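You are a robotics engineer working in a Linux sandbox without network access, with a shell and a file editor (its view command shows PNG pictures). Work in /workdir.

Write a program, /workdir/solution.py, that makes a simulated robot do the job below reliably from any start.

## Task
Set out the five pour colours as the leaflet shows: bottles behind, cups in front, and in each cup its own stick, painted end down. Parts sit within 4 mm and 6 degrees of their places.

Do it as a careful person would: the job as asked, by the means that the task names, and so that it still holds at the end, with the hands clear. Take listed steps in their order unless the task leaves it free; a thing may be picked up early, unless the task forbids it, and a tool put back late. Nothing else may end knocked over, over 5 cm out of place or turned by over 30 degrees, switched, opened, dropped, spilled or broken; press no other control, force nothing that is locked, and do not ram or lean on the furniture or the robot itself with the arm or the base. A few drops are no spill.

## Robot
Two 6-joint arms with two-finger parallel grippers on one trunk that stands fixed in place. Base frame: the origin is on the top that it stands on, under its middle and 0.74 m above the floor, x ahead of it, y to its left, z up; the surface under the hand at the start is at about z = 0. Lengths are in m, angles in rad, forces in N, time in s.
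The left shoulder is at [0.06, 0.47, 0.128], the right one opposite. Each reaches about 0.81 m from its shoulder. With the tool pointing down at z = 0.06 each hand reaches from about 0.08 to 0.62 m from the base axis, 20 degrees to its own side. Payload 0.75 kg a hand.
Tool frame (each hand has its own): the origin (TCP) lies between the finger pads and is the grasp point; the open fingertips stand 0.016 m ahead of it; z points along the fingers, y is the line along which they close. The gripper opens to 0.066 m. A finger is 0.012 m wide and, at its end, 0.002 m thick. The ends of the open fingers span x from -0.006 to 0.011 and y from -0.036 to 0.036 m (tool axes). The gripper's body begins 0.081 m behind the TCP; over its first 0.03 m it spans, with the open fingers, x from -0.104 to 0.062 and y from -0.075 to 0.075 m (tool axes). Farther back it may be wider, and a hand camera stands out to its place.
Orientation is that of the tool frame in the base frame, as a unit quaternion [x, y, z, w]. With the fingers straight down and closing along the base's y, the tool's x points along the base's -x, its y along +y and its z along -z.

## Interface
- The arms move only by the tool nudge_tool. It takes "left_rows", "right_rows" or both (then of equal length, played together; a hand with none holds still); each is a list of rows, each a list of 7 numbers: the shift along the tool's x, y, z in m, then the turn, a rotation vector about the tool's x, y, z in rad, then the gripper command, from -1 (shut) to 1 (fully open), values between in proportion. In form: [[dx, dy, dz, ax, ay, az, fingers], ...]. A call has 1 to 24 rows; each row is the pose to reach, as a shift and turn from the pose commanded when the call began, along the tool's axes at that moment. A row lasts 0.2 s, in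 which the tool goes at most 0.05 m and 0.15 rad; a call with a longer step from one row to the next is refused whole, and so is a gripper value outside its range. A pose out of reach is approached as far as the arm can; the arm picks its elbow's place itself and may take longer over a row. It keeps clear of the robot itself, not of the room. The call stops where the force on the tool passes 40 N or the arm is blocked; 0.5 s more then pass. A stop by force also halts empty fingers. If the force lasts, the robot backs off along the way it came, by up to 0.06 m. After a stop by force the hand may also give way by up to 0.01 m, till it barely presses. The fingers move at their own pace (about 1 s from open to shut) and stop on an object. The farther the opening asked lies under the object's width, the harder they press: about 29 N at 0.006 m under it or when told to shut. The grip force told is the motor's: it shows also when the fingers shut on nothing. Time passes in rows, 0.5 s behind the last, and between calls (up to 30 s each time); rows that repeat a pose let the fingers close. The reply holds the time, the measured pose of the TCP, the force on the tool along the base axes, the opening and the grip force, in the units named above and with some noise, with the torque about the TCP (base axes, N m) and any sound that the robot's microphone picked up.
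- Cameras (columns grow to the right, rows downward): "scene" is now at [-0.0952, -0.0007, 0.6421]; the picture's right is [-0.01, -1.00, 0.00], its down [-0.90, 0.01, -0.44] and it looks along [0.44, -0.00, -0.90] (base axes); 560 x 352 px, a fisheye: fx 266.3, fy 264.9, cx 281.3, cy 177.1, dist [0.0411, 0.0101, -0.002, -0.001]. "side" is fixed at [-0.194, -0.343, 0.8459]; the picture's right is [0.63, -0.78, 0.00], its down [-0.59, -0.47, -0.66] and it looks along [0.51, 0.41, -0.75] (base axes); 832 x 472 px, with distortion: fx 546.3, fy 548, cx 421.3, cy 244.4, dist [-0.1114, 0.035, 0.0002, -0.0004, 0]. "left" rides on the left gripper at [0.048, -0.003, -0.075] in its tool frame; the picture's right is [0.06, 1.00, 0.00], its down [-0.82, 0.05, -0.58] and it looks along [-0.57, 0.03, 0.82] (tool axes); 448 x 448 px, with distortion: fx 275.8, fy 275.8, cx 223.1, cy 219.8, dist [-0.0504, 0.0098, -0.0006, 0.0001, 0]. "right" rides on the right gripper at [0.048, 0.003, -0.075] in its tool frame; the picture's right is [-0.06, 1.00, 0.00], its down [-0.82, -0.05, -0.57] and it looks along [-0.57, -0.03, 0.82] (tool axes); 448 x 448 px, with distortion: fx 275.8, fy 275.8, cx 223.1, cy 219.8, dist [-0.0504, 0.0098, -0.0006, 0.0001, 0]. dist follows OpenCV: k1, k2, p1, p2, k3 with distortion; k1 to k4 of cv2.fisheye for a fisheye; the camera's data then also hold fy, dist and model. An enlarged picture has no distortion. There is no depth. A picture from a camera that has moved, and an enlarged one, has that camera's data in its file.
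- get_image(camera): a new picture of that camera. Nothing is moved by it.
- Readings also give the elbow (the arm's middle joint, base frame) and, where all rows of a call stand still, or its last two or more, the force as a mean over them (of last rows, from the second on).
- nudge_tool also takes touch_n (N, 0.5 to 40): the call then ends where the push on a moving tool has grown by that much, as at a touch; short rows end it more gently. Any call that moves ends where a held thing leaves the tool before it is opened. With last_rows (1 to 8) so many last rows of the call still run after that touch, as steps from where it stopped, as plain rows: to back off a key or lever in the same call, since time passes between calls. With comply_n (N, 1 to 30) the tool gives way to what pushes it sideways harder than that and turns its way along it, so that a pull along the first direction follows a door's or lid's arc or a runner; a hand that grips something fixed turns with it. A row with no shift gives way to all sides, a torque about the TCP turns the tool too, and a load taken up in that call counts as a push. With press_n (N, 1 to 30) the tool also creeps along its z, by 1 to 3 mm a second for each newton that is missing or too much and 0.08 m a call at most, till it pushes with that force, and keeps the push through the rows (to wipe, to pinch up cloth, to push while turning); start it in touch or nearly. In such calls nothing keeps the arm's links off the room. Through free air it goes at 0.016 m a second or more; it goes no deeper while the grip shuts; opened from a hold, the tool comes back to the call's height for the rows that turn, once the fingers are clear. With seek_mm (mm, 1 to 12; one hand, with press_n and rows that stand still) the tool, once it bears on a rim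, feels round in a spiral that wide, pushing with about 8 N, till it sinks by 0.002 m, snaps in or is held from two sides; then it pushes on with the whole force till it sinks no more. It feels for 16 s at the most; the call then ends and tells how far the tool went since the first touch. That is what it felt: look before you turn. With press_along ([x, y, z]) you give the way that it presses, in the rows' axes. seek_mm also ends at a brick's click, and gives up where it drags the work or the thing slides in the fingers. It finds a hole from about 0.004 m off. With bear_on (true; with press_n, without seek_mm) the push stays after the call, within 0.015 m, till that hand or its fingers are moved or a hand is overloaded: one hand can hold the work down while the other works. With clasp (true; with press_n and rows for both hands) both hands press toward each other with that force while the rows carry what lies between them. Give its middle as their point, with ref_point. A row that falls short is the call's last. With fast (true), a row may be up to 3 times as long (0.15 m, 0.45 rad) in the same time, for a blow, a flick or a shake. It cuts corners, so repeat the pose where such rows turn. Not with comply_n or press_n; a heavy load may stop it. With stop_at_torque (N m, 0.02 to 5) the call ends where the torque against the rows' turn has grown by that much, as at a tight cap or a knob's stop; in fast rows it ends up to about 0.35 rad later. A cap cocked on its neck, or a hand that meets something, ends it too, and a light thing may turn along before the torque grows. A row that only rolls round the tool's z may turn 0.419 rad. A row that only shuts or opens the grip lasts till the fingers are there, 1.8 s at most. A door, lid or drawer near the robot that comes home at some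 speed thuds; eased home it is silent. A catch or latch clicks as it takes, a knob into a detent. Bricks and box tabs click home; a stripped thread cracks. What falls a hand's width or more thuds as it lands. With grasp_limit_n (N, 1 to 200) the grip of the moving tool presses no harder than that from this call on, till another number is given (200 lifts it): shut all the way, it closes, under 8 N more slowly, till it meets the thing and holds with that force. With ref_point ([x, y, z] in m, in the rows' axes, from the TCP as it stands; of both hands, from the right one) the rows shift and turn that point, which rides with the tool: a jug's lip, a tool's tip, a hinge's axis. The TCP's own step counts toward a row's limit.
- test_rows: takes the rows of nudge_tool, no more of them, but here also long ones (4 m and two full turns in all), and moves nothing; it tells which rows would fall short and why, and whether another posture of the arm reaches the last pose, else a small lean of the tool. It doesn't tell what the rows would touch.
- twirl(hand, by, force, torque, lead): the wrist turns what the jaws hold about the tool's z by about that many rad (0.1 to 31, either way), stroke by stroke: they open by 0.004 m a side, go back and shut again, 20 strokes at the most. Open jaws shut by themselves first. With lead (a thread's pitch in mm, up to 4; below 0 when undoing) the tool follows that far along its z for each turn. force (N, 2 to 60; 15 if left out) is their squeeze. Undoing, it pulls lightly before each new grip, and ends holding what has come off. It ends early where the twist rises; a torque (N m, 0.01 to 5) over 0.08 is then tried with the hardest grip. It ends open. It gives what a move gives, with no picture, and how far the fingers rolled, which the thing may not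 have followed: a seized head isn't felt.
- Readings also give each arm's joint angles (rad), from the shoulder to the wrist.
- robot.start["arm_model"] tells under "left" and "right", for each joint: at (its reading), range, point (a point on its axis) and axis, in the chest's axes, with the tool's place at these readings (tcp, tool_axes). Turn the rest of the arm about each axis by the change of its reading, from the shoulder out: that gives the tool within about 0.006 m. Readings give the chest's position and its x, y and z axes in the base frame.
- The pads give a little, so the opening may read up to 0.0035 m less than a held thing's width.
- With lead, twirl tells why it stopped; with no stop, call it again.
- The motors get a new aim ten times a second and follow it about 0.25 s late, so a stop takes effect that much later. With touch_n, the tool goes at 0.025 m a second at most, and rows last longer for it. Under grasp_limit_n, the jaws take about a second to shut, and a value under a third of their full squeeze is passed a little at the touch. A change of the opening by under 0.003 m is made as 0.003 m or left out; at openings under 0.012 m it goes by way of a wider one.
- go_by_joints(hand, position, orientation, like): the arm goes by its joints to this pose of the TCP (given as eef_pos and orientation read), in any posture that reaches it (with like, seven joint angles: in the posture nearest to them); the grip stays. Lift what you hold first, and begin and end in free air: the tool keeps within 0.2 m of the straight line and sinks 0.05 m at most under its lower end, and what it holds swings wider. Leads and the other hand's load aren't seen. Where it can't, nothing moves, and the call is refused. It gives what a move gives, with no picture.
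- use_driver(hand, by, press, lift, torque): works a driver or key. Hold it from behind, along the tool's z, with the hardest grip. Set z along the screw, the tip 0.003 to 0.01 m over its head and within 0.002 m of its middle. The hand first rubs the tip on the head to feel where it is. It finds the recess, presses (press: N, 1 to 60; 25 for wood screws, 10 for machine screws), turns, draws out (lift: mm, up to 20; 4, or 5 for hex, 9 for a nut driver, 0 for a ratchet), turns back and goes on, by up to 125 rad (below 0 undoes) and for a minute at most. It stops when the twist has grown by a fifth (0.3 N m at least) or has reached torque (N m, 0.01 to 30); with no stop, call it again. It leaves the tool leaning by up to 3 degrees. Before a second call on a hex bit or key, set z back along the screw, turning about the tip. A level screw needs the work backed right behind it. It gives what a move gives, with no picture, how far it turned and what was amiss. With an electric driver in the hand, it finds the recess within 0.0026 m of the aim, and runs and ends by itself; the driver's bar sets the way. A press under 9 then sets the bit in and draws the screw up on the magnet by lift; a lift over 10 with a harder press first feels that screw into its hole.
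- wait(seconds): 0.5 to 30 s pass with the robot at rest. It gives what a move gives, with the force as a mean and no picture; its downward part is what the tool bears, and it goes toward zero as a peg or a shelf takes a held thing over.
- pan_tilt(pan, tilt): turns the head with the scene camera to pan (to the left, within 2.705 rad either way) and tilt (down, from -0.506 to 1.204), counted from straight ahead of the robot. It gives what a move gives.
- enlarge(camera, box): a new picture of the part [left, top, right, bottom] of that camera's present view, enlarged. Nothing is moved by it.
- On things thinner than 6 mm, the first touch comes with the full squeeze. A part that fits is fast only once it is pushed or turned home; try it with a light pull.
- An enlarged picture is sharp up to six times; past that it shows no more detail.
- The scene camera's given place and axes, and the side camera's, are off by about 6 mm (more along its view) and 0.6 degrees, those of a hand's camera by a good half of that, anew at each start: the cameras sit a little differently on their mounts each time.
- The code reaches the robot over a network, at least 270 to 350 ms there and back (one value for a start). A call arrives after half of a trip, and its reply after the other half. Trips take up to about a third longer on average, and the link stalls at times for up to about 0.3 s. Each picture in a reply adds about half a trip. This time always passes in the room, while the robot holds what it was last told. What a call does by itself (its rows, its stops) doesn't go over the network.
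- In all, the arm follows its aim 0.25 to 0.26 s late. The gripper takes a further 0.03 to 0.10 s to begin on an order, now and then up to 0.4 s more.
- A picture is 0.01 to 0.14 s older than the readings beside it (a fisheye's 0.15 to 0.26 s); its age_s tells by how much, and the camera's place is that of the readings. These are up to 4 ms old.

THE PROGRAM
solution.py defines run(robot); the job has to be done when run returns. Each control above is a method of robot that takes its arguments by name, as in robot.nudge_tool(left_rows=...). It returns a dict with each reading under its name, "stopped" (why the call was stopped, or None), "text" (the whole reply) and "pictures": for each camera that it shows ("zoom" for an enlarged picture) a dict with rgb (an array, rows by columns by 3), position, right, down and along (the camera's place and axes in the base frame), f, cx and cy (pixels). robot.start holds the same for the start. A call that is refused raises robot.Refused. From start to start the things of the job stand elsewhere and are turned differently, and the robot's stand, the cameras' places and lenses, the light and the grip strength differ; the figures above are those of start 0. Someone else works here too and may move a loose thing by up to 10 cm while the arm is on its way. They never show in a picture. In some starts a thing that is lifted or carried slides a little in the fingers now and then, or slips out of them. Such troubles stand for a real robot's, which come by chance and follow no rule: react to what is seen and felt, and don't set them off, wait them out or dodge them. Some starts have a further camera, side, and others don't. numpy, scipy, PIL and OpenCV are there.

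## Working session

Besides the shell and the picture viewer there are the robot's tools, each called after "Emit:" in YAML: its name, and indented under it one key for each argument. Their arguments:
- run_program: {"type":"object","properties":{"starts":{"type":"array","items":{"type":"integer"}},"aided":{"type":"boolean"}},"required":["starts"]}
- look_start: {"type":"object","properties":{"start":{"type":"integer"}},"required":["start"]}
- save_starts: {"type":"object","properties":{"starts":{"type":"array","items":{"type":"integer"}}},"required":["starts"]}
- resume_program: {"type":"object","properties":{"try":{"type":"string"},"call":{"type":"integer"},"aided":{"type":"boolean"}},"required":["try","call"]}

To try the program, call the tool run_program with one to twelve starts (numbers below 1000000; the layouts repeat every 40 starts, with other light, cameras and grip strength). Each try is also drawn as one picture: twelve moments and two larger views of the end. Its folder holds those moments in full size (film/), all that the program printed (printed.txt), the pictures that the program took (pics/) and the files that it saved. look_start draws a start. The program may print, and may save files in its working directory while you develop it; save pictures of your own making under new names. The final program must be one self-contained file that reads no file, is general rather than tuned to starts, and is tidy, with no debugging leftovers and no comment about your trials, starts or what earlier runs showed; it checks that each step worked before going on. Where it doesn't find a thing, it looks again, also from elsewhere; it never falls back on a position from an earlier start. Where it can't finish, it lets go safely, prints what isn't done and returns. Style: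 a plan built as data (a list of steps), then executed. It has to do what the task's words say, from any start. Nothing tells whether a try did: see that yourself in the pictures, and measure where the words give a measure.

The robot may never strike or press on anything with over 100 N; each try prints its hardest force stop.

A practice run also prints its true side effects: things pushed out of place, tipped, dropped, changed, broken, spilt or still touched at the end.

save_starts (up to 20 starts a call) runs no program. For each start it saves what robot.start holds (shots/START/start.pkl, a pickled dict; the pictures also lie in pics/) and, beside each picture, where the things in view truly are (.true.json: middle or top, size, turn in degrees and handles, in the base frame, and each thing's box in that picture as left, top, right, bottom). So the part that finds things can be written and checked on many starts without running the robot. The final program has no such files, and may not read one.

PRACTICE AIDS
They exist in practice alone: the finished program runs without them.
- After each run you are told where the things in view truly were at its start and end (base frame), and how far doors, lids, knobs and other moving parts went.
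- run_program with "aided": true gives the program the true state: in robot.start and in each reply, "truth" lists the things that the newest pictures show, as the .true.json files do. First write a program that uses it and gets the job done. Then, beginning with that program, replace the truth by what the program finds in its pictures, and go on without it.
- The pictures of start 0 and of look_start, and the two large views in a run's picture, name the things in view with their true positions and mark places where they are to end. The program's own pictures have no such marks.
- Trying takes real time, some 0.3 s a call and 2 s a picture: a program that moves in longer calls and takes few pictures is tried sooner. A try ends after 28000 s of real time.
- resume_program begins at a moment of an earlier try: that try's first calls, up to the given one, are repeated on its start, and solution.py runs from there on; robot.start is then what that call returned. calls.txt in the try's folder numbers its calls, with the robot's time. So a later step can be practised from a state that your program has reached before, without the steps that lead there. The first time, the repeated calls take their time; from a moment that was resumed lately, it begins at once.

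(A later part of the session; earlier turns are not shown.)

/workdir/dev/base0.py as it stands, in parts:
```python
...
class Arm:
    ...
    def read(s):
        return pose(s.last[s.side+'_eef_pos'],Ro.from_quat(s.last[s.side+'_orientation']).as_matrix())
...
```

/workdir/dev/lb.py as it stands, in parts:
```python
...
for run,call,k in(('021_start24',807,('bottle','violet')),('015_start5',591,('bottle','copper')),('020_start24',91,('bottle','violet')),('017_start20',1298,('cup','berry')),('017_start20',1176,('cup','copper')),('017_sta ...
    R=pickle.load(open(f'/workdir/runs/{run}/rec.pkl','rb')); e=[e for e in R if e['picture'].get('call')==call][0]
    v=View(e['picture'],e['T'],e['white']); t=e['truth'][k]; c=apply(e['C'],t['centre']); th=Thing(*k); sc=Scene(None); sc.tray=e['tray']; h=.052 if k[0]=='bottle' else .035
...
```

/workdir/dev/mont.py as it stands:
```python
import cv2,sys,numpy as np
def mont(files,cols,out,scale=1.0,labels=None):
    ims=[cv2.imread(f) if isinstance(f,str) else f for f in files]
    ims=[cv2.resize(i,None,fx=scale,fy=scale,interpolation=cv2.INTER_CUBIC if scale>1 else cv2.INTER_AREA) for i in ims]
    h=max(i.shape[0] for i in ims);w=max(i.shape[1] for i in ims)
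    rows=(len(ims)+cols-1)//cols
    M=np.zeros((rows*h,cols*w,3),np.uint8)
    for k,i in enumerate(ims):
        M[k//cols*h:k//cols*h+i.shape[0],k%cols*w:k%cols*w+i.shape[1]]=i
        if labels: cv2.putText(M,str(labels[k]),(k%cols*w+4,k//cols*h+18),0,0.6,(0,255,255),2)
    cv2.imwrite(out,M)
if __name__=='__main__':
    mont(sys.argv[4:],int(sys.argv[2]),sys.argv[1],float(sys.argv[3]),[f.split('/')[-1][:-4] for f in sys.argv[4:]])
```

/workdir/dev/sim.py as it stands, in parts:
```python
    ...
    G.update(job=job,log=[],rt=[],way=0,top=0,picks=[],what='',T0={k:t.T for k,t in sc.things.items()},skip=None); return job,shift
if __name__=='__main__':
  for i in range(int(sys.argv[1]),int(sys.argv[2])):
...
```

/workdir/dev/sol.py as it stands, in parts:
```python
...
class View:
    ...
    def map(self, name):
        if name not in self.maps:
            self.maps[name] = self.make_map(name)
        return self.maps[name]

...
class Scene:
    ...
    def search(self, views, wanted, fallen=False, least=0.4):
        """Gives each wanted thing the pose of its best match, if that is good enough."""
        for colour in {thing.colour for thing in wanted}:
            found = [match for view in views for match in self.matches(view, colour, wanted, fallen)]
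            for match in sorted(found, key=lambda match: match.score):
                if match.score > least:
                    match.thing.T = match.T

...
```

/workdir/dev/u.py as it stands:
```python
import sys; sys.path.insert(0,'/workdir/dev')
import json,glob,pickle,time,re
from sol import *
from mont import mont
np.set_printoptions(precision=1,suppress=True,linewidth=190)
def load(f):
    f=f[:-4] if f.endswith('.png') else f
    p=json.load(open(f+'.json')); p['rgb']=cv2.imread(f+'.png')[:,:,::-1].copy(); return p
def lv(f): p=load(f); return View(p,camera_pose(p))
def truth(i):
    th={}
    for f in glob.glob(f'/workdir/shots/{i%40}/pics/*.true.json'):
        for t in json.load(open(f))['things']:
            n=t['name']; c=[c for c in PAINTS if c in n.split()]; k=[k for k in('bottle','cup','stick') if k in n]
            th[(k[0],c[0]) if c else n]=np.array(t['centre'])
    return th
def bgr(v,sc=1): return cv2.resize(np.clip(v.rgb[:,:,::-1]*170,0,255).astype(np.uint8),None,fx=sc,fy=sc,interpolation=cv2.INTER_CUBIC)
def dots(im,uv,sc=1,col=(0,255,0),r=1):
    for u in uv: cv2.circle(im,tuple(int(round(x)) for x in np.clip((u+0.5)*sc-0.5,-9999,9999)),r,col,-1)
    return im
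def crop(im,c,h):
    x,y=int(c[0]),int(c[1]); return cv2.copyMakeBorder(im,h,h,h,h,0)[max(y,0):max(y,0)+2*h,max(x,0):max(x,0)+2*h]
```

```bash
cd /workdir/runs; grep "^458/\|^460/" 023_start30/log.txt | head -30 | cut -c1-150; grep -A45 "^461/" 023_start30/log.txt | cut -c1-170 | tail -46; cd ../dev; cat > t3.py <<'E'
from u import *
def pics(run,calls):
    R=pickle.load(open(f'/workdir/runs/{run}/rec.pkl','rb'))
    return [e for c in calls for e in R if e['picture'].get('call')==c and e['kind']!='learn']
if __name__=='__main__':
    ims=[]
    for a in sys.argv[2:]:
        run,calls=a.split(':')
        for e in pics(run,list(map(int,calls.split(',')))):
            im=cv2.resize(e['picture']['rgb'][:,:,::-1],(int(sys.argv[1]),)*2); cv2.putText(im,'%s %d'%(run[-7:],e['picture']['call']),(2,14),0,.5,(0,255,255)); ims.append(im)
    n=min(len(ims),1500//int(sys.argv[1])); ims+=[0*ims[0]]*(-len(ims)%n); cv2.imwrite('m.png',np.concatenate([np.concatenate(ims[i:i+n],1) for i in range(0,len(ims),n)]))
E
python3 t3.py 500 023_start30:458,584,630 023_start32:400,602 023_start33:945
```

```text
458/968s    fit cup_copper 99 0.97 moved [-0.  -0.6  0.4 -0.2 -0.2  0. ] err [-0.3 -0.1  1.7] tilt 0.7/0
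458/968s    fit stick_copper 9 0.18 moved [  1.2  -0.5   0.4 -32.1  65.1 166.2] err [-128.2  324.2   59.6] tilt 32.8/90
458/968s    fit stick_copper 8 0.16 moved [  0.7  -0.2   0.3 -18.4  -9.7  33. ] err [-132.5  323.8   60.7] tilt 30.2/90
458/968s    fit stick_copper 14 0.29 moved [ 0.4 -0.3  0.  18.9 33.2 63.2] err [-119.6  323.1   59.9] tilt 31.4/90
458/968s    fit stick_copper 18 0.36 moved [  1.7  -0.5   0.9  17.5 -47.  -60.9] err [-136.4  322.6   63.2] tilt 26.3/90
458/968s    fit stick_copper 15 0.31 moved [  0.3  -0.3  -0.4  59.2  55.3 151.9] err [-116.5  321.5   59.4] tilt 31.5/90
458/968s    fit stick_copper 22 0.44 moved [  1.2  -1.3   0.2   7.2 -25.2  10.7] err [-138.6  315.6   61.7] tilt 28.1/90
458/968s    fit stick_copper 15 0.31 moved [ -0.5   0.1   0.3 -15.9  -9.2 -55.6] err [-113.   316.9   60.8] tilt 29.9/90
458/968s    fit stick_copper 32 0.67 moved [  2.   -2.7   0.1  66.3 -17.3 -46.2] err [-135.7  309.1   59.4] tilt 32.5/90
458/968s    fit stick_copper 19 0.39 moved [  1.   -1.    0.2 -49.4  -7.9 -28.5] err [-111.5  314.5   60.2] tilt 31.1/90
458/968s    fit stick_copper 33 0.69 moved [-1.3 -1.8 -1.3 17.6  5.3 37. ] err [-137.2  304.9   58.6] tilt 31.3/90
458/968s    fit stick_copper 21 0.42 moved [ -0.2  -0.9   0.3  93.  -31.2 177.3] err [-113.1  306.8   60.3] tilt 30.9/90
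458/968s    fit stick_copper 37 0.74 moved [  1.   -1.2   0.4  48.5  43.2 -93.6] err [-134.5  301.5   61.3] tilt 29.4/90
458/968s    fit stick_copper 18 0.37 moved [ -0.9   0.   -0.1  79.4 -30.8 138.6] err [-114.1  307.    59.9] tilt 30.9/90
458/968s    fit stick_copper 23 0.46 moved [  -0.8    0.4   -0.2   34.7   64.  -176.3] err [-135.3  299.5   62.4] tilt 25.8/90
458/968s    fit stick_copper 16 0.33 moved [ -0.9   0.9  -0.4   0.8   0.2 -18.8] err [-117.8  299.9   61.1] tilt 27.8/90
458/968s    fit stick_copper 25 0.50 moved [ -0.5   0.8   0.1  -1.7 -45.6  49.7] err [-127.8  298.2   60.8] tilt 29.8/90
458/968s    fit stick_copper 19 0.39 moved [ -0.7   0.4  -0.4  -3.3  13.5 -51. ] err [-123.3  297.3   61.2] tilt 28.0/90
458/968s    fit stick_copper 23 0.46 moved [ -0.4   1.8   0.4  11.4 -42.9  28.3] err [-128.1  298.1   61.3] tilt 29.3/90
458/968s    fit stick_copper 23 0.46 moved [ -0.4   1.8   0.4  11.4 -42.9  28.3] err [-128.1  298.1   61.3] tilt 29.3/90
458/968s    INCUP the copper stick the copper cup [ 8.8 10.5  4.9] err [-134.5  302.2   60.9] tilt 29.4/90 101.0
460/970s   LOCATE [('the copper stick', (array([272.5, 210.6,  18.2]), 'err [-134.5  302.2   60.9] tilt 29.4/90'))]
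461/970s  PICK left the copper stick tilt 15 cost 1.9 [272.5 210.6  18.2] err [-134.5  302.2   60.9] tilt 29.4/90
464/981s    travel left [214.3 163.6 153.2] miss [ 1.   1.1 -0.3  2.9 -5.8  4. ]
466/984s       glide l [ 0.1  0.6 -1.   4.4 -3.7  2.3] F [ 0.4 -1.3  3.2] w 25.8
466/984s       settle l [ 0.1  0.6 -1.   4.4 -3.7  2.3] F [ 0.4 -1.3  3.2] w 25.8
467/986s    fingers left 0.8 0.2 [-0.3 -1.3  2.3]
468/990s       glide l [ 0.3  0.3  1.8  0.5 -5.1 -2.6] F [-0.3 -0.5 -5.1] w 0.8
469/990s    fit stick_copper 0 0.00 moved [ 0.  0.  0.  0.  0. -0.] err [-135.2  301.7  138.9] tilt 29.0/90
469/990s    fit stick_copper 0 0.00 moved [ 0.  0.  0.  0. -0.  0.] err [-135.2  301.7  138.9] tilt 29.0/90
469/990s    hold None [ 0.  0.  0.  0. -0. -0.]
469/990s  PLACE left the copper stick [263.6 188.6  17.9]
471/999s    travel left [264.8 245.3 196.8] miss [ 0.7  0.8 -0.6  4.8 -0.1  3.1]
473/999s    fit stick_copper 10 0.18 moved [ 0.7 -0.2 -0.3 -4.  -1.7 12. ] err [-122.5  333.7  148.6] tilt 26.5/90
473/999s    fit stick_copper 7 0.11 moved [-0.9  0.3 -0.1  1.2 17.   1.4] err [-117.5  334.7  136.6] tilt 31.5/90
473/999s    hold False [ 0.  0.  0.  0. -0. -0.]
473/999s    fit tray_outline 171 0.71 moved [  0.2  -0.8   1.5  -5.4 -12.4  -1.7] 
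473/999s    learn left True [ 0.6 -0.4  0.6 -0.3 -0.1 -0.5] [-8, -10, -3, 5, -6, -18, -15, 7, -4, 85, -23, -23, 0, 0, -1, -2, 1, 0]
474/1002s       glide l [ 0.4  0.1 -0.1 -1.2  1.9  7.3] F [ 0.5 -0.8  3.3] w 0.8
476/1002s    fit stick_copper 9 0.16 moved [-0.5  0.   0.2  6.3 14.3 -5. ] err [-122.1  334.4  138.8] tilt 25.6/90
476/1002s    fit stick_copper 12 0.18 moved [-0.6 -0.5  0.3  1.5  7.7 -2.5] err [-154.6  333.7  132.9] tilt 32.2/90
476/1002s    hold False [ 0.  0.  0.  0. -0. -0.]
476/1002s    fit tray_outline 162 0.72 moved [ 0.3 -0.1  1.6 -0.7  3.7  5.6] 
476/1002s    learn left True [ 0.   0.1 -0.2 -0.3  0.2  0.2] [-8, -10, -3, 4, -7, -18, -15, 7, -3, 86, -24, -23, 0, 0, -1, -2, 1, 0]
476/1002s       settle l [ 0.3 -0.1  0.1 -0.9  1.7  7.2] F [0 0 0] w 0.8
477/1005s       glide l [-0.3  0.5 -0.  -2.9 -2.1  2.4] F [-0.2  0.2  2.5] w 0.8
478/1008s       glide l [-0.3 -0.4 -0.   0.3 -2.6  3.4] F [ 0.6 -0.4  4.3] w 0.8
478/1008s       settle l [-0.3 -0.4 -0.   0.3 -2.6  3.4] F [ 0.6 -0.4  4.3] w 0.8
479/1009s    fingers left 29.7 0.1 [2.  0.4 3.2]
480/1012s       glide l [-0.7 -1.4  1.3 -3.2 -2.5 -6.1] F [ 0.8 -0.1 -5.2] w 29.7
482/1019s    travel left [251.2 518.4 279.7] miss [-1.2 -1.4  0.3 -2.   0.7 -0.4]
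483/1019s    fit cup_copper 98 0.96 moved [ 0.  -0.6  0.3 -0.2 -0.2  0. ] err [-0.2 -0.1  1.6] tilt 0.7/0
483/1019s    fit stick_copper 12 0.24 moved [ -0.4   0.1  -0.1  10.9 -33.2 -83.8] err [-126.9  324.2   60.6] tilt 29.6/90
483/1019s    fit stick_copper 10 0.20 moved [  1.   -0.4   0.5  -3.9 -32.6 -17.2] err [-132.3  324.1   61.4] tilt 28.8/90
483/1019s    fit stick_copper 12 0.24 moved [ 0.6 -0.5  0.1  6.1 15.9 44. ] err [-119.7  323.2   59.8] tilt 31.5/90
483/1019s    fit stick_copper 15 0.30 moved [  0.5  -0.1   0.2   2.1 -14.1 -10.8] err [-136.6  322.7   63. ] tilt 25.1/90
483/1019s    fit stick_copper 16 0.32 moved [ -0.3   1.5   0.5  22.9  18.1 -11.5] err [-113.5  319.2   60.4] tilt 31.1/90
483/1019s    fit stick_copper 20 0.40 moved [  1.   -3.5  -0.8  70.  -38.4 -69.5] err [-140.2  312.5   61.6] tilt 26.0/90
483/1019s    fit stick_copper 18 0.37 moved [ -0.2  -0.5  -0.3   8.1   4.  -11. ] err [-112.7  315.    59.4] tilt 31.2/90
483/1019s    fit stick_copper 28 0.57 moved [  1.4  -1.2   0.3  23.8 -22.2  -0.5] err [-136.6  309.8   59.4] tilt 32.6/90
483/1019s    fit stick_copper 26 0.53 moved [  1.7  -0.4   0.9 -38.7  -4.6 -12.4] err [-110.4  313.7   60.7] tilt 31.4/90
483/1019s    fit stick_copper 30 0.61 moved [ -0.2  -1.3  -0.6 -11.  -16.4  69.2] err [-136.4  304.7   58.9] tilt 31.8/90
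483/1019s    fit stick_copper 29 0.57 moved [   1.     0.     0.6  -99.3   22.1 -209.2] err [-107.8  307.6   63. ] tilt 25.7/90
483/1019s    fit stick_copper 33 0.66 moved [  1.4  -0.9   0.5  55.   17.7 -35.2] err [-133.8  301.6   60.4] tilt 31.0/90
483/1019s    fit stick_copper 24 0.48 moved [ -0.9   0.    0.2  83.7 -40.  153. ] err [-114.1  307.6   60.3] tilt 30.6/90
483/1019s    fit stick_copper 31 0.65 moved [ -1.9  -0.9  -1.3  15.9  44.4 -95.6] err [-135.4  303.1   58.9] tilt 30.5/90
483/1019s    fit stick_copper 20 0.41 moved [ -1.    1.7  -0.1  39.8 -44.5  73.4] err [-118.1  300.3   61.2] tilt 28.1/90
483/1019s    fit stick_copper 31 0.65 moved [ -1.4   3.3   0.   10.  -33.2 -30. ] err [-133.2  303.6   59. ] tilt 32.9/90
```

View /workdir/dev/m.png

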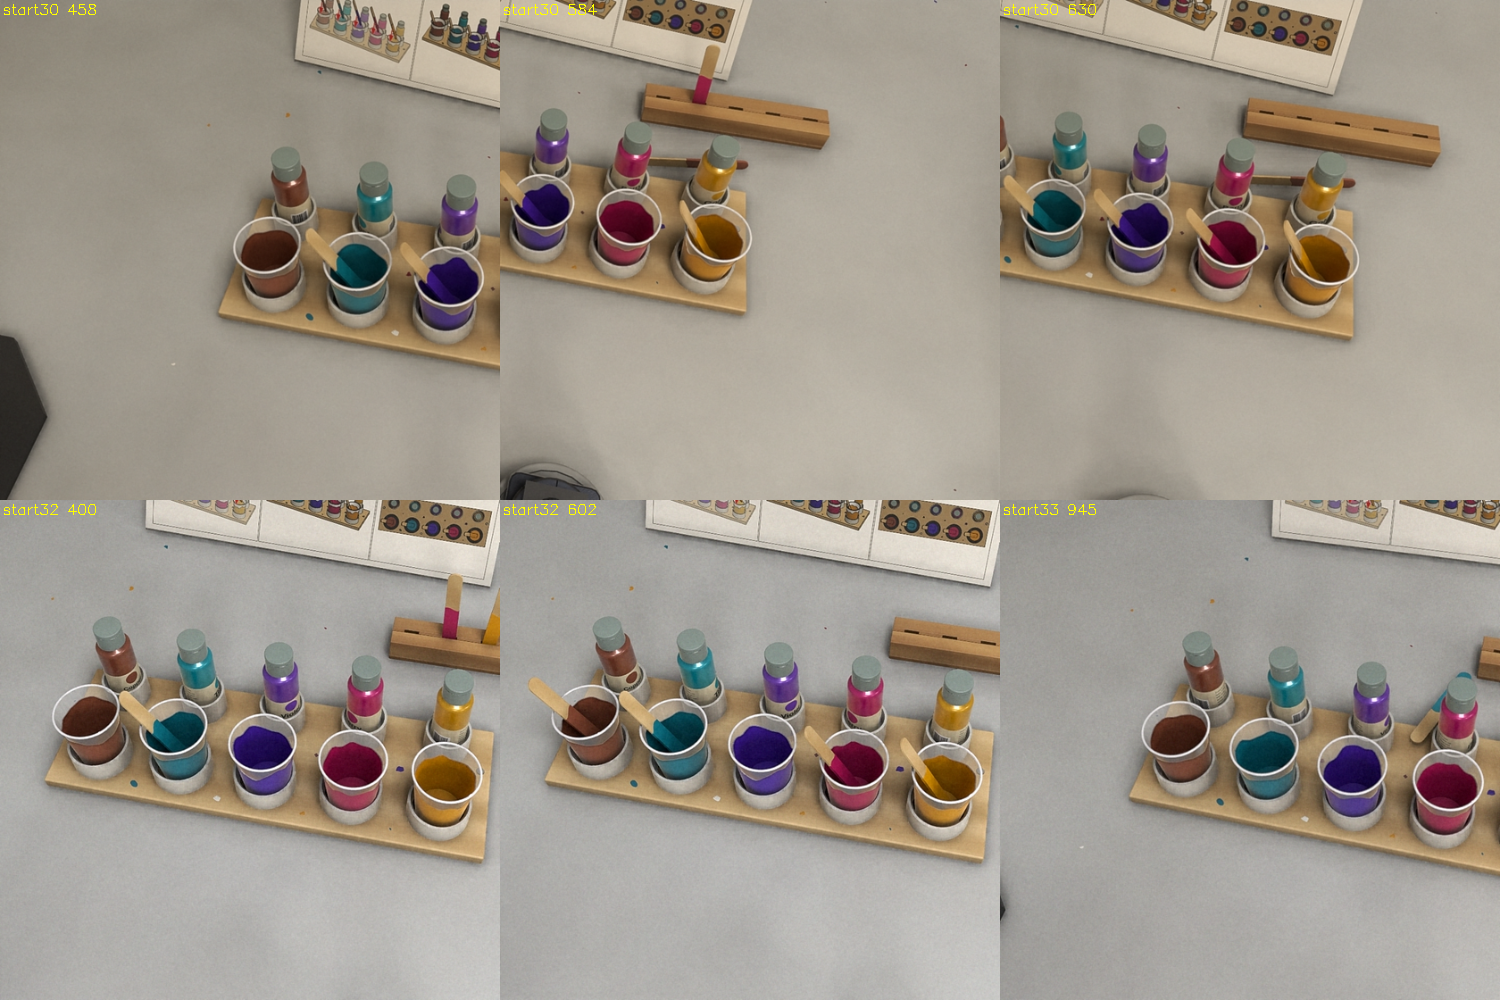

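```bash
cd /workdir/runs; python3 - <<'E'
import glob,re
real=[];ph=[]
for f in sorted(glob.glob('02[0-3]_*/log.txt')):
    L=open(f).read().split('\n'); cur=None
    for i,l in enumerate(L):
        m=re.search(r'PICK \w+ the (\w+) stick.*err \[(.*?)\]',l)
        if m: cur=max(abs(float(x)) for x in m.group(2).split())>20
        elif 'PICK' in l: cur=None
        m=re.search(r'fingers (\w+) ([\d.]+) ([\d.-]+)',l)
        if m and cur is not None and float(m.group(2))<5:
            ws=[float(x) for l2 in L[i+1:i+4] for x in re.findall(r' w ([\d.]+)$',l2)][:1]
            (ph if cur else real).append((float(m.group(2)),float(m.group(3)),ws))
print(len(real),sorted(real)[:25]); print(sorted(real,key=lambda x:x[1])[:12]); print(len(ph),ph)
E
```

```text
170 [(0.0, 28.1, [0.0]), (0.0, 28.2, [0.0]), (0.4, 0.9, [0.0]), (0.7, 29.9, [0.7]), (0.7, 30.0, [29.9]), (0.7, 32.3, [0.7]), (0.7, 32.8, [0.7]), (0.7, 32.8, [29.9]), (0.7, 33.0, [29.9]), (0.7, 33.1, [0.7]), (0.7, 33.2, [0.7]), (0.7, 33.3, [0.7]), (0.7, 33.4, [0.7]), (0.7, 33.4, [0.7]), (0.7, 33.5, [29.9]), (0.8, 18.5, [1.2]), (0.8, 28.3, [0.8]), (0.8, 30.3, [0.8]), (0.8, 30.4, [0.8]), (0.8, 30.9, [30.0]), (0.8, 31.1, [0.8]), (0.8, 31.2, [0.8]), (0.8, 31.2, [0.8]), (0.8, 31.2, [30.0]), (0.8, 31.9, [0.8])]
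[(0.4, 0.9, [0.0]), (0.8, 18.5, [1.2]), (1.1, 20.5, [1.1]), (1.1, 20.6, [1.1]), (1.3, 20.6, [1.1]), (1.1, 20.7, [1.1]), (1.1, 20.7, [30.0]), (0.9, 20.8, [0.9]), (1.1, 20.8, [1.1]), (1.1, 20.8, [1.1]), (1.2, 21.0, [1.1]), (1.1, 21.0, [30.0])]
123 [(0.8, 0.2, [0.8]), (0.0, 0.0, [0.0]), (0.1, 0.0, [0.1]), (0.4, 0.1, [0.4]), (0.8, 0.1, [0.8]), (0.0, 0.0, [0.0]), (0.0, 0.0, [0.0]), (0.1, 0.1, [0.1]), (0.0, 23.8, [0.0]), (0.1, 0.0, [0.1]), (0.6, 0.0, [0.6]), (0.0, 0.1, [0.0]), (0.1, 0.0, [0.1]), (0.0, 20.0, [0.0]), (0.0, 0.0, [0.0]), (0.0, 0.0, [0.0]), (0.1, 0.0, [0.1]), (0.0, 17.2, [0.0]), (0.5, 0.0, [0.5]), (0.0, 25.9, [0.0]), (0.5, 0.1, [0.5]), (0.0, 26.0, [0.0]), (0.0, 20.6, [0.0]), (0.0, 0.1, [0.0]), (0.2, 0.1, [0.2]), (0.5, 0.1, [0.5]), (0.0, 25.8, [0.0]), (0.0, 0.0, [0.0]), (0.5, 0.1, [0.5]), (0.0, 26.0, [0.0]), (0.7, 0.1, [0.7]), (0.0, 0.1, [0.0]), (0.0, 25.8, [0.0]), (0.5, 0.0, [0.5]), (0.0, 13.5, [0.0]), (0.2, 0.1, [0.2]), (0.3, 0.0, [0.3]), (0.0, 26.1, [0.0]), (0.2, 0.1, [0.2]), (0.0, 18.4, [0.0]), (0.0, 19.6, [0.0]), (0.0, 20.0, [0.0]), (0.2, 0.0, [0.2]), (0.0, 17.6, [0.0]), (0.5, 0.2, [0.5]), (0.0, 25.3, [0.0]), (0.2, 0.1, [0.2]), (0.3, 0.0, [0.3]), (0.0, 25.8, [0.0]), (0.7, 0.0, [0.7]), (0.0, 14.7, [0.0]), (0.0, 25.4, [0.0]), (0.2, 0.0, [0.2]), (0.3, 0.1, [0.3]), (0.5, 0.1, [0.5]), (0.0, 26.6, [0.0]), (0.0, 25.6, [0.0]), (0.0, 0.1, [0.0]), (0.0, 24.1, [0.0]), (0.0, 0.1, [0.0]), (0.0, 23.6, [0.0]), (0.0, 0.1, [0.0]), (0.0, 0.0, [0.0]), (0.0, 0.1, [0.0]), (0.1, 0.1, [0.1]), (0.5, 0.0, [0.5]), (0.0, 16.7, [0.0]), (0.1, 0.0, [0.1]), (0.0, 25.9, [0.0]), (0.1, 0.0, [0.1]), (0.3, 0.2, [0.3]), (0.0, 25.4, [0.0]), (0.0, 25.5, [0.0]), (0.0, 0.0, [0.0]), (0.0, 0.1, [0.0]), (0.0, 26.0, [0.0]), (0.0, 0.0, [0.0]), (0.0, 25.7, [0.0]), (0.0, 0.1, [0.0]), (0.0, 23.8, [0.0]), (0.0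, 25.8, [0.0]), (0.0, 0.0, [0.0]), (0.0, 0.0, [0.0]), (0.0, 0.0, [0.0]), (0.0, 0.1, [0.0]), (0.0, 0.1, [0.0]), (0.0, 7.7, [0.0]), (0.0, 12.1, [0.0]), (0.0, 5.4, [0.0]), (0.0, 17.9, [0.0]), (0.0, 5.4, [0.0]), (0.0, 18.0, [0.0]), (0.0, 5.5, [0.0]), (0.0, 5.5, [0.0]), (0.0, 11.8, [0.0]), (0.0, 5.0, [0.0]), (0.0, 17.3, [0.0]), (0.0, 18.0, [0.0]), (0.0, 15.5, [0.0]), (0.0, 5.6, [0.0]), (0.0, 5.7, [0.0]), (0.0, 5.5, [0.0]), (0.0, 12.2, [0.0]), (0.0, 17.8, [0.0]), (0.2, 0.1, [0.2]), (0.0, 0.1, [0.0]), (0.3, 0.0, [0.3]), (0.0, 23.8, [0.0]), (0.0, 0.0, [0.0]), (0.0, 19.3, [0.0]), (0.0, 0.1, [0.0]), (0.3, 0.0, [0.3]), (0.0, 24.4, [0.0]), (0.0, 0.1, [0.0]), (0.0, 0.1, [0.0]), (0.0, 0.1, [24.8]), (0.0, 17.4, [0.0]), (0.0, 16.5, [0.0]), (0.0, 17.5, [0.0]), (0.0, 16.8, [0.0]), (0.0, 16.9, [0.0]), (0.0, 17.8, [0.0]), (0.0, 17.3, [0.0])]
```

```bash
cd /workdir/runs; grep -v "   fit \|learn \|settle " 023_start33/log.txt | grep -A75 -m1 "CHAOS" | cut -c1-180
```

```text
172/376s CHAOS ('bottle', 'gold') at [339.  -64.8 167.3]
172/383s REPLY nudge_tool STOPPED the held thing left the tool (induced) ["right joints allow a turn about the tool's z of: [2.967, -2.967]"]
172/383s TROUBLE the right arm stopped: the held thing left the tool (induced)
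178/391s    fingers right 25.0 0.0 [3.6 5.6 1. ]
178/391s   RECOVERED ['None', 'None']
181/400s    travel right [ 251.4 -517.5  280.4] miss [-1.4  0.5 -0.4 -2.6  0.1  0. ]
188/408s   LOCATE [('the gold bottle', (array([333.6, -61.1,  33.6]), 'err [-2.3  0.6  5.8] tilt 19.0/17'))]
189/408s  PICK right the gold bottle tilt -0 cost 0.5 [333.6 -61.1  33.6] err [-2.3  0.6  5.8] tilt 19.0/17
192/419s    travel right [300.2 -80.2 154.6] miss [-0.3 -0.2 -0.  -2.2  1.7 -0.5]
194/419s TROUBLE the gold bottle is not where it was
200/429s       glide r [-0.3 -0.1 -0.1 -3.  -1.5 -3.9] F [ 1.2  0.6 -3.8] w 55.9
200/429s   RECOVERED ['None', 'None']
202/437s    travel right [ 250.8 -517.1  280.7] miss [-0.8  0.1 -0.7  1.4  4.  -4. ]
209/445s   LOCATE [('the gold bottle', (array([333.5, -61. ,  33.2]), 'err [-2.1  0.6  5.5] tilt 18.6/17'))]
210/445s  PICK right the gold bottle tilt -0 cost 0.5 [333.5 -61.   33.2] err [-2.1  0.6  5.5] tilt 18.6/17
213/456s    travel right [297.8 -79.1 155.5] miss [ 0.9 -0.9 -1.6 -0.7  4.9 -4.6]
215/456s TROUBLE the gold bottle is not where it was
221/467s       glide r [ 0.  -0.2  0.5 -4.7  0.7  1.7] F [-0.1  0.2 -3.9] w 55.9
221/467s   RECOVERED ['None', 'None']
223/474s    travel right [ 250.9 -517.   280.9] miss [-0.9 -0.  -0.9  1.3  6.   0. ]
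230/482s   LOCATE [('the gold bottle', (array([333.9, -61.3,  33. ]), 'err [-1.9  0.5  5.2] tilt 18.8/17'))]
231/482s  PICK right the gold bottle tilt -0 cost 0.5 [333.9 -61.3  33. ] err [-1.9  0.5  5.2] tilt 18.8/17
234/493s    travel right [301.1 -80.7 154. ] miss [ 0.7 -0.9  0.1 -0.1 -1.8 -2.4]
236/493s TROUBLE the gold bottle is not where it was
242/504s       glide r [-0.  -1.3 -0.5  1.2 -3.7 -2.7] F [-0.1  1.3 -5.6] w 55.9
242/504s   RECOVERED ['None', 'None']
244/512s    travel right [ 250.5 -518.2  280.7] miss [-0.5  1.2 -0.7 -0.5  0.   2. ]
251/524s   LOCATE [('the gold bottle', (array([317.3, -56.4,  47.4]), 'err [-14.9   4.   20.3] tilt 16.5/17'))]
252/524s  PICK right the gold bottle tilt 10 cost 0.5 [317.3 -56.4  47.4] err [-14.9   4.   20.3] tilt 16.5/17
254/534s    travel right [289.4 -88.6 166. ] miss [-0.  -0.5  0.7  1.7  2.  -0.3]
257/538s       glide r [-0.4 -0.1  0.   0.8  0.   1.6] F [0.3 0.7 3. ] w 55.9
258/540s    fingers right 30.8 15.5 [ 0.4 -0.2  3.4]
259/543s       glide r [-0.8  0.5  0.9  0.9  0.2  6.8] F [ 0.4  0.7 -5.6] w 30.6
260/543s    hold True [  1.2   0.2  14.5  -8.1 -89.8   0.7]
260/543s STEP Step(kind='bottle', colour='copper', column=0) real 426
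260/543s  PUT_ASIDE the gold bottle
261/548s    travel right [134.9   5.9 124.2] miss [ 1.3 -0.1  1.2  1.1 -0.9  0.1]
262/550s       glide r [ 0.  -0.8 -0.1  2.4  1.7 -1.6] F [0.7 1.3 2.4] w 30.6
263/551s       glide r [ 0.  -0.6 -0.  -3.5 -0.4  2.8] F [0.6 1.9 2.9] w 30.6
264/553s       glide r [-0.5  0.3  0.  -2.1  2.2  0.5] F [-1.   0.6  2.1] w 30.6
265/555s       glide r [-0.5 -0.2 -0.   0.9 -1.2  5.1] F [0.6 1.2 2. ] w 30.6
266/556s       glide r [-0.5 -0.8  0.1  2.2  1.3  3.4] F [-0.8  0.1  2.5] w 30.6
267/557s    fingers right 47.6 0.2 [-0.6 -2.2  0.9]
268/561s       glide r [ 0.6 -0.6 -0.4 -1.8 -0.7 -2.9] F [ 0.1  0.5 -4.3] w 47.6
271/571s    travel right [ 250.4 -517.1  280.8] miss [-0.4  0.1 -0.8 -0.5  4.1 -4. ]
289/592s    travel left [300.2 550.3 270.7] miss [-0.2 -0.3 -0.7 -1.3  0.4  0.9]
292/599s    travel left [499.9 349.2 270.9] miss [ 0.1  0.8 -0.9  0.8  3.8  0.7]
295/606s    travel left [250.7 199.4 269.6] miss [-0.7  0.6  0.4  2.8 -0.2  3.1]
298/614s TROUBLE the left arm has not got to where it was sent
303/621s   RECOVERED ['None', 'None']
307/633s    travel left [250.5 517.5 279.6] miss [-0.5 -0.5  0.4  0.1  1.5  1.6]
325/654s    travel left [300.3 551.  270.2] miss [-0.3 -1.  -0.2 -1.2 -1.6  2.9]
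328/661s    travel left [500.4 349.2 270.9] miss [-0.4  0.8 -0.9  0.8  1.8  2.6]
331/668s    travel left [250.5 199.9 270.1] miss [-0.5  0.1 -0.1  2.9  1.9 -4.9]
334/676s TROUBLE the left arm has not got to where it was sent
339/682s   RECOVERED ['None', 'None']
343/694s    travel left [250.6 517.9 280. ] miss [-0.6 -0.9 -0.  -1.9  3.6 -4.4]
361/716s    travel left [299.6 551.3 270.1] miss [ 0.4 -1.3 -0.1  0.8 -1.6 -1.1]
364/723s    travel left [500.7 349.4 270.7] miss [-0.7  0.6 -0.7  2.8  3.8  0.7]
367/730s    travel left [248.6 199.2 269.8] miss [ 1.4  0.8  0.2  2.9  1.9 -2.9]
370/738s TROUBLE the left arm has not got to where it was sent
375/744s   RECOVERED ['None', 'None']
379/756s    travel left [250.5 517.2 280. ] miss [-0.5 -0.2 -0.   0.  -2.4  3.6]
397/777s    travel left [300.7 551.3 269.9] miss [-0.7 -1.3  0.1 -3.3  0.4 -1. ]
400/784s    travel left [500.3 348.1 270.1] miss [-0.3  1.9 -0.1  2.8  5.8  0.7]
403/790s    travel left [249.4 198.4 269.5] miss [0.6 1.6 0.5 2.9 1.9 1.1]
406/799s TROUBLE the left arm has not got to where it was sent
411/805s   RECOVERED ['None', 'None']
415/817s    travel left [250.5 517.2 279.8] miss [-0.5 -0.2  0.2  0.1  1.6  1.6]
433/838s    travel left [299.5 550.6 270.9] miss [ 0.5 -0.6 -0.9 -1.3 -1.6  0.9]
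436/844s    travel left [500.  349.2 271.1] miss [-0.   0.8 -1.1  2.8  3.8  4.7]
439/851s    travel left [249.6 198.4 270. ] miss [ 0.4  1.6 -0.   4.9  1.9 -0.9]
442/859s TROUBLE the left arm has not got to where it was sent
447/865s   RECOVERED ['None', 'None']
447/865s STEP Step(kind='cup', colour='gold', column=4) real 668
451/877s    travel left [250.5 517.2 280.3] miss [-0.5 -0.2 -0.3  0.   1.6 -2.4]
```

```bash
cd /workdir/runs; grep -v "   fit \|learn \|settle \|travel\|glide" 023_start34/log.txt | grep -A200 "end of its reach" | grep -v "PLACE\|hold True\|fingers\|RECOVERED" | cut -c1-180 | grep -A7 "TROUBLE" | head -70;  grep -B7 -m1 "end of its reach" 023_start34/log.txt | cut -c1-180
```

```text
111/258s TROUBLE the right arm is at the end of its reach
116/265s  SECURE the teal bottle
132/297s STEP Step(kind='bottle', colour='gold', column=4) real 233
133/297s  PICK left the gold bottle tilt 10 cost 1.6 [343.2 432.5   0. ] err [-61.9 763.1   0. ] tilt 0.0/0
141/320s TROUBLE the gold bottle is not where it was
156/343s   LOCATE [('the gold bottle', (array([ 407. , -331.3,   -2.1]), 'err [ 1.9 -0.7 -2.1] tilt 0.1/0'))]
157/343s  PICK right the gold bottle tilt -0 cost 0.4 [ 407.  -331.3   -2.1] err [ 1.9 -0.7 -2.1] tilt 0.1/0
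169/366s CHAOS ('bottle', 'gold') at [333.7 -98.8 114.2]
169/371s REPLY nudge_tool STOPPED the held thing left the tool (induced) ["right joints allow a turn about the tool's z of: [2.967, -2.967]"]
169/371s TROUBLE the right arm stopped: the held thing left the tool (induced)
174/377s  SECURE the gold bottle
180/384s  PICK right the gold bottle tilt 10 cost 1.0 [ 337.6 -101.9    9.7] err [ 1.9  1.8 -2.3] tilt 3.0/0
197/415s STEP Step(kind='bottle', colour='copper', column=0) real 332
198/415s  PICK right the copper bottle tilt -0 cost 1.5 [ 201.4 -237.5    0. ] err [1.7 0.  0. ] tilt 0.0/0
218/452s  PICK left the copper bottle tilt -0 cost 0.5 [130.6   0.5  -3.9] err [ 0.6  0.1 -3.9] tilt 0.8/0
240/504s STEP Step(kind='cup', colour='gold', column=4) real 407
241/504s  PICK left the gold cup tilt 20 cost 0.6 [380.4 469.2   0. ] err [ 3.  -0.1 -0. ] tilt 0.0/0
--
251/534s TROUBLE the left arm stopped: the held thing left the tool (induced)
268/560s   LOCATE [('the gold cup', (array([487.4, 304.7,  19.4]), 'err [ 3.1  2.2 -0.5] tilt 83.3/84'))]
269/560s  PICK left the gold cup tilt 78 cost 7.6 [487.4 304.7  19.4] err [ 3.1  2.2 -0.5] tilt 83.3/84
290/616s  PICK right the gold cup tilt 10 cost 0.4 [111.4 -79.   -0.2] err [ 0.5  0.8 -0.2] tilt 0.3/0
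298/641s   REVIEW [('the gold cup', '')]
298/641s TROUBLE the gold cup is not where it was
314/672s   LOCATE [('the gold cup', (array([ 49.1, -90.7,  -2.8]), 'err [ 2.2 -0.2 -2.9] tilt 1.5/0'))]
315/672s  PICK right the gold cup tilt 45 cost 1.7 [ 49.1 -90.7  -2.8] err [ 2.2 -0.2 -2.9] tilt 1.5/0
335/717s STEP Step(kind='cup', colour='berry', column=3) real 605
336/717s  PICK left the berry cup tilt 10 cost 0.4 [191.6 311.    0. ] err [ 1.4  1.6 -0. ] tilt 0.0/0
358/767s STEP Step(kind='cup', colour='violet', column=2) real 640
359/767s  PICK left the violet cup tilt 10 cost 0.5 [428.8 201.8   0. ] err [ 1.2  0.3 -0. ] tilt 0.0/0
377/804s STEP Step(kind='cup', colour='teal', column=1) real 674
--
454/971s TROUBLE the right arm stopped: the held thing left the tool (induced)
460/978s    hold False [ 0.  0.  0. -0.  0.  0.]
468/991s    INCUP the violet stick the violet cup [16.  13.6  5.9] err [-214.8  348.6   65.5] tilt 33.2/90 13.0
470/995s   LOCATE [('the violet stick', (array([278.6,  66.9,  18.8]), 'err [-214.8  348.6   65.5] tilt 33.2/90'))]
472/995s TROUBLE the violet stick is not where it was
480/1004s    INCUP the violet stick the violet cup [12.7  5.8  4.3] err [-216.6  348.1   66.1] tilt 28.9/90 13.0
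482/1008s   LOCATE [('the violet stick', (array([275.4,  59.1,  17.2]), 'err [-216.6  348.1   66.1] tilt 28.9/90'))]
483/1008s  PICK left the violet stick tilt 15 cost 3.1 [275.4  59.1  17.2] err [-216.6  348.1   66.1] tilt 28.9/90
491/1027s    hold None [ 0.  0.  0. -0. -0.  0.]
496/1038s    hold False [ 0.  0.  0. -0. -0.  0.]
499/1041s    hold False [ 0.  0.  0. -0. -0.  0.]
507/1062s    INCUP the violet stick None [15.8 11.4  5.2] err [-214.8  347.3   65.2] tilt 32.6/90 13.0
111/258s    fit bottle_teal 22 0.27 moved [ 10.6   7.8 -13.5  29.3 -34.5   0.8] err [-8.3 -8.4 14.4] tilt 48.7/49
111/258s    fit bottle_teal 17 0.16 moved [-0.7  0.8  0.5 13.4 -5.2 -0. ] err [-24.7 -20.1  28.3] tilt 3.4/49
111/258s    fit bottle_teal 20 0.17 moved [ 0.   0.3 -0.2  8.1 -1.3 -1.2] err [-25.7 -21.8  29.2] tilt 12.3/49
111/258s    fit bottle_teal 42 0.42 moved [ 10.4   8.4 -13.   12.3 -23.8  -7.4] err [ 1.1 -0.2  0.4] tilt 50.2/49
111/258s    hold True [ -70.1   -0.8   13.1    6.4 -871.4    2.9]
111/258s    fit tray_outline 252 0.92 moved [  0.2  -0.    1.1  -0.8 -11.3   0.8] 
111/258s    learn right True [ 0.2  0.5  0.2 -2.7  3.6  0.2] [13, 1, 0, -1, 4, -3, -8, -4, -3, 44, 42, -1, 1, 0, -1, 4, 5, 0]
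111/258s TROUBLE the right arm is at the end of its reach
```

```bash
cd /workdir/runs; grep -v "   fit \|learn \|settle \|glide" 023_start36/log.txt | grep -A200 "CHAOS ('stick" | grep -v "RECOVERED" | cut -c1-180 | head -90
```

```text
422/918s CHAOS ('stick', 'copper') at [405.4 -81.7 121.8]
422/923s REPLY nudge_tool STOPPED the held thing left the tool (induced) ["right joints allow a turn about the tool's z of: [5.061, -0.873]"]
422/923s TROUBLE the right arm stopped: the held thing left the tool (induced)
428/930s    hold False [ 0.  0.  0. -0. -0.  0.]
429/932s    fingers right 24.8 0.0 [ 2.6  2.4 -2.4]
433/943s    travel right [ 250.9 -517.1  280.7] miss [-0.9  0.1 -0.7 -1.   0.9 -1.5]
434/943s    INCUP the copper stick the copper cup [18.9  0.5  5.2] err [-150.6  437.4   59.3] tilt 32.8/90 -85.0
436/946s   LOCATE [('the copper stick', (array([285.3, 324.6,  18.4]), 'err [-150.6  437.4   59.3] tilt 32.8/90'))]
437/946s  PICK left the copper stick tilt -0 cost 1.8 [285.3 324.6  18.4] err [-150.6  437.4   59.3] tilt 32.8/90
440/957s    travel left [203.3 307.2 147.9] miss [ 0.8  0.3  0.4  0.8 -3.2  1.8]
443/962s    fingers left 0.0 0.1 [-0.3 -2.   2.1]
445/966s    hold None [0. 0. 0. 0. 0. 0.]
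445/966s  PLACE left the copper stick [266.4 312.7  17.9]
448/977s    travel left [270.5 369.9 198.1] miss [-1.   0.2 -2.   2.1  2.4  1.1]
450/977s    hold False [0. 0. 0. 0. 0. 0.]
453/980s    hold False [0. 0. 0. 0. 0. 0.]
456/988s    fingers left 30.1 0.0 [-0.4  0.1  2.4]
458/995s    travel left [250.3 517.4 280.2] miss [-0.3 -0.4 -0.2  1.7  1.1  2.1]
459/995s    INCUP the copper stick None None  -85.0
460/995s    INCUP the copper stick the copper cup [17.5  2.5  4.4] err [-151.   438.    58.9] tilt 32.1/90 -85.0
462/998s   LOCATE [('the copper stick', (array([283.9, 326.6,  17.6]), 'err [-151.   438.    58.9] tilt 32.1/90'))]
463/998s  PICK left the copper stick tilt -0 cost 1.8 [283.9 326.6  17.6] err [-151.   438.    58.9] tilt 32.1/90
466/1009s    travel left [203.4 305.4 148.1] miss [ 1.8  0.3  0.2  6.9 -7.8 -1.8]
469/1014s    fingers left 0.3 0.0 [-0.5  0.9  0.7]
471/1018s    hold None [ 0.  0.  0.  0.  0. -0.]
471/1018s  PLACE left the copper stick [266.4 312.7  17.9]
474/1030s    travel left [271.1 369.7 198.8] miss [-1.   0.2 -3.3 -1.1  6.3 -2.7]
476/1030s    hold False [ 0.  0.  0.  0.  0. -0.]
479/1033s    hold False [ 0.  0.  0.  0.  0. -0.]
482/1041s    fingers left 30.4 0.1 [-2.3  0.7  0.9]
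484/1048s    travel left [250.6 516.6 280.9] miss [-0.6  0.4 -0.9  2.9  1.1  2.3]
485/1048s    INCUP the copper stick None [ 5.3 18.1  5.3] err [-146.5  431.7   59. ] tilt 33.5/90 -85.0
486/1048s  PICK left the copper stick tilt 30 cost 3.2 [271.7 342.2  18.5] err [-146.5  431.7   59. ] tilt 33.5/90
489/1060s    travel left [215.6 279.9 143.5] miss [ 1.1  0.8  0.4  6.1 -5.6 -3.5]
492/1065s    fingers left 0.0 23.8 [0.  1.1 0.3]
494/1069s    hold None [0. 0. 0. 0. 0. 0.]
494/1069s  PLACE left the copper stick [266.4 312.7  17.9]
496/1078s    travel left [267.1 370.5 198.6] miss [-1.2  0.1 -1.5  0.7 -0.7 -3.9]
498/1078s    hold False [0. 0. 0. 0. 0. 0.]
501/1081s    hold False [0. 0. 0. 0. 0. 0.]
504/1089s    fingers left 30.1 0.1 [-1.3 -0.2  2.4]
507/1098s    travel left [250.6 517.8 279.8] miss [-0.6 -0.8  0.2 -0.9  2.4  2.3]
508/1098s    INCUP the copper stick None [18.9  0.6  5.3] err [-150.7  437.7   59.3] tilt 33.0/90 -85.0
508/1098s STEP Step(kind='stick', colour='gold', column=4) real 869
510/1098s  PICK left the gold stick tilt -45 cost 4.3 [459.9 -25.9   5.5] err [-0.8  0.8 -0.6] tilt 2.8/3
513/1112s    travel left [457.7   8.5 143.1] miss [-0.1  1.2 -0.4 -2.1 -4.   4.5]
517/1118s    fingers left 1.0 30.6 [-7.1  7.1  0.2]
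519/1121s    hold True [-1.7 -3.2  2.3 13.1  1.8 11.9]
519/1121s  PLACE left the gold stick [264.8  -6.7  17.9]
524/1141s    travel left [257.1  48.8 196.6] miss [ 1.6  0.5 -0.4  3.2 -4.6  5.9]
526/1141s    hold None [ 0.  0.  0. -0. -0.  0.]
529/1144s    hold None [ 0.  0.  0. -0. -0.  0.]
532/1152s    fingers left 29.7 0.0 [-0.4 -1.7  3.5]
536/1165s    travel left [251.2 517.1 280.5] miss [-1.2 -0.1 -0.5 -2.1  2.6  2.3]
537/1165s    INCUP the gold stick None [ 1.4 -9.6  4.9] err [0.4 1.6 2. ] tilt 25.7/27 3.0
537/1165s STEP Step(kind='stick', colour='berry', column=3) real 929
539/1165s  PICK left the berry stick tilt -30 cost 2.5 [458.6  13.5   5.4] err [-1.5  0.5 -0.7] tilt 2.8/3
542/1177s    travel left [457.4  51.4 148.5] miss [ 0.3 -0.4  0.2 -2.9  1.7  2.8]
545/1183s    fingers left 1.0 30.9 [-6.5  5.9  0.6]
547/1185s    hold True [ 0.7 -0.6 -0.7 -6.1  2.4 -1.8]
547/1185s  PLACE left the berry stick [265.3  72.4  17.9]
551/1203s    travel left [259.5 126.7 193.2] miss [ 1.5  1.   1.4  2.1 -2.1  4.5]
553/1203s    hold True [ -0.6   1.8  -1.3  -7.9 -20.4  14.1]
556/1206s    hold True [-0.3  0.1 -0.  -7.6  0.6  5.1]
559/1214s    fingers left 29.7 0.1 [ 0.3 -1.6  1.6]
563/1228s    travel left [251.7 516.7 281.6] miss [-1.7  0.3 -1.6  1.7  2.7  0.4]
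564/1228s    INCUP the berry stick None [ 2.5 -8.6  4.7] err [-0.6  0.8  1.6] tilt 24.8/26 3.0
566/1228s    INCUP the copper stick None [12.2 12.9  4.6] err [-148.8  434.    59. ] tilt 32.4/90 -85.0
567/1228s    INCUP the teal stick None [ 3.3 -6.9  3.7] err [0.8 1.9 1.1] tilt 24.5/25 -179.0
568/1228s    INCUP the violet stick None [ -1.  -12.2   4.2] err [ 0.1 -1.  -0.1] tilt 27.1/26 2.0
569/1228s    INCUP the berry stick None [ 2.6 -9.   4.4] err [-0.3  0.6  1.2] tilt 25.0/26 3.0
570/1228s    INCUP the gold stick None [ 1.4 -9.5  4.9] err [0.5 1.6 2. ] tilt 25.7/27 3.0
570/1228s STEP Step(kind='stick', colour='copper', column=0) real 989
571/1228s  PICK left the copper stick tilt -0 cost 2.0 [278.6 337.   17.8] err [-148.8  434.    59. ] tilt 32.4/90
574/1243s    travel left [220.  276.7 147.7] miss [ 1.3  1.   0.2  3.  -6.1  0.8]
577/1248s    fingers left 0.0 0.0 [ 0.1 -0.8  1. ]
579/1252s    hold None [ 0.  0.  0. -0. -0.  0.]
579/1252s  PLACE left the copper stick [266.4 312.7  17.9]
582/1263s    travel left [270.4 370.7 194.9] miss [-0.7 -0.7  0.8  0.4  0.9  0.1]
584/1263s    hold False [ 0.  0.  0. -0. -0.  0.]
587/1267s    hold False [ 0.  0.  0. -0. -0.  0.]
591/1276s    fingers left 30.1 0.1 [-0.6 -0.9  2.3]
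593/1283s    travel left [249.3 518.1 281.9] miss [ 0.7 -1.1 -1.9 -1.2  2.5  0.1]
594/1283s    INCUP the copper stick None [18.5  1.3  5.2] err [-150.8  437.7   59.4] tilt 32.7/90 -85.0
595/1283s  PICK left the copper stick tilt -0 cost 1.8 [284.9 325.4  18.4] err [-150.8  437.7   59.4] tilt 32.7/90
598/1295s    travel left [204.1 307.4 148.6] miss [ 0.1 -0.5 -0.3  2.6 -2.9  1.9]
601/1300s    fingers left 0.0 19.3 [ 0.3 -1.4  0.6]
603/1304s    hold None [ 0.  0.  0.  0.  0. -0.]
603/1304s  PLACE left the copper stick [266.4 312.7  17.9]
606/1315s    travel left [272.2 370.4 198.9] miss [-2.6 -0.3 -2.9 -0.1 11.  -2.6]
```

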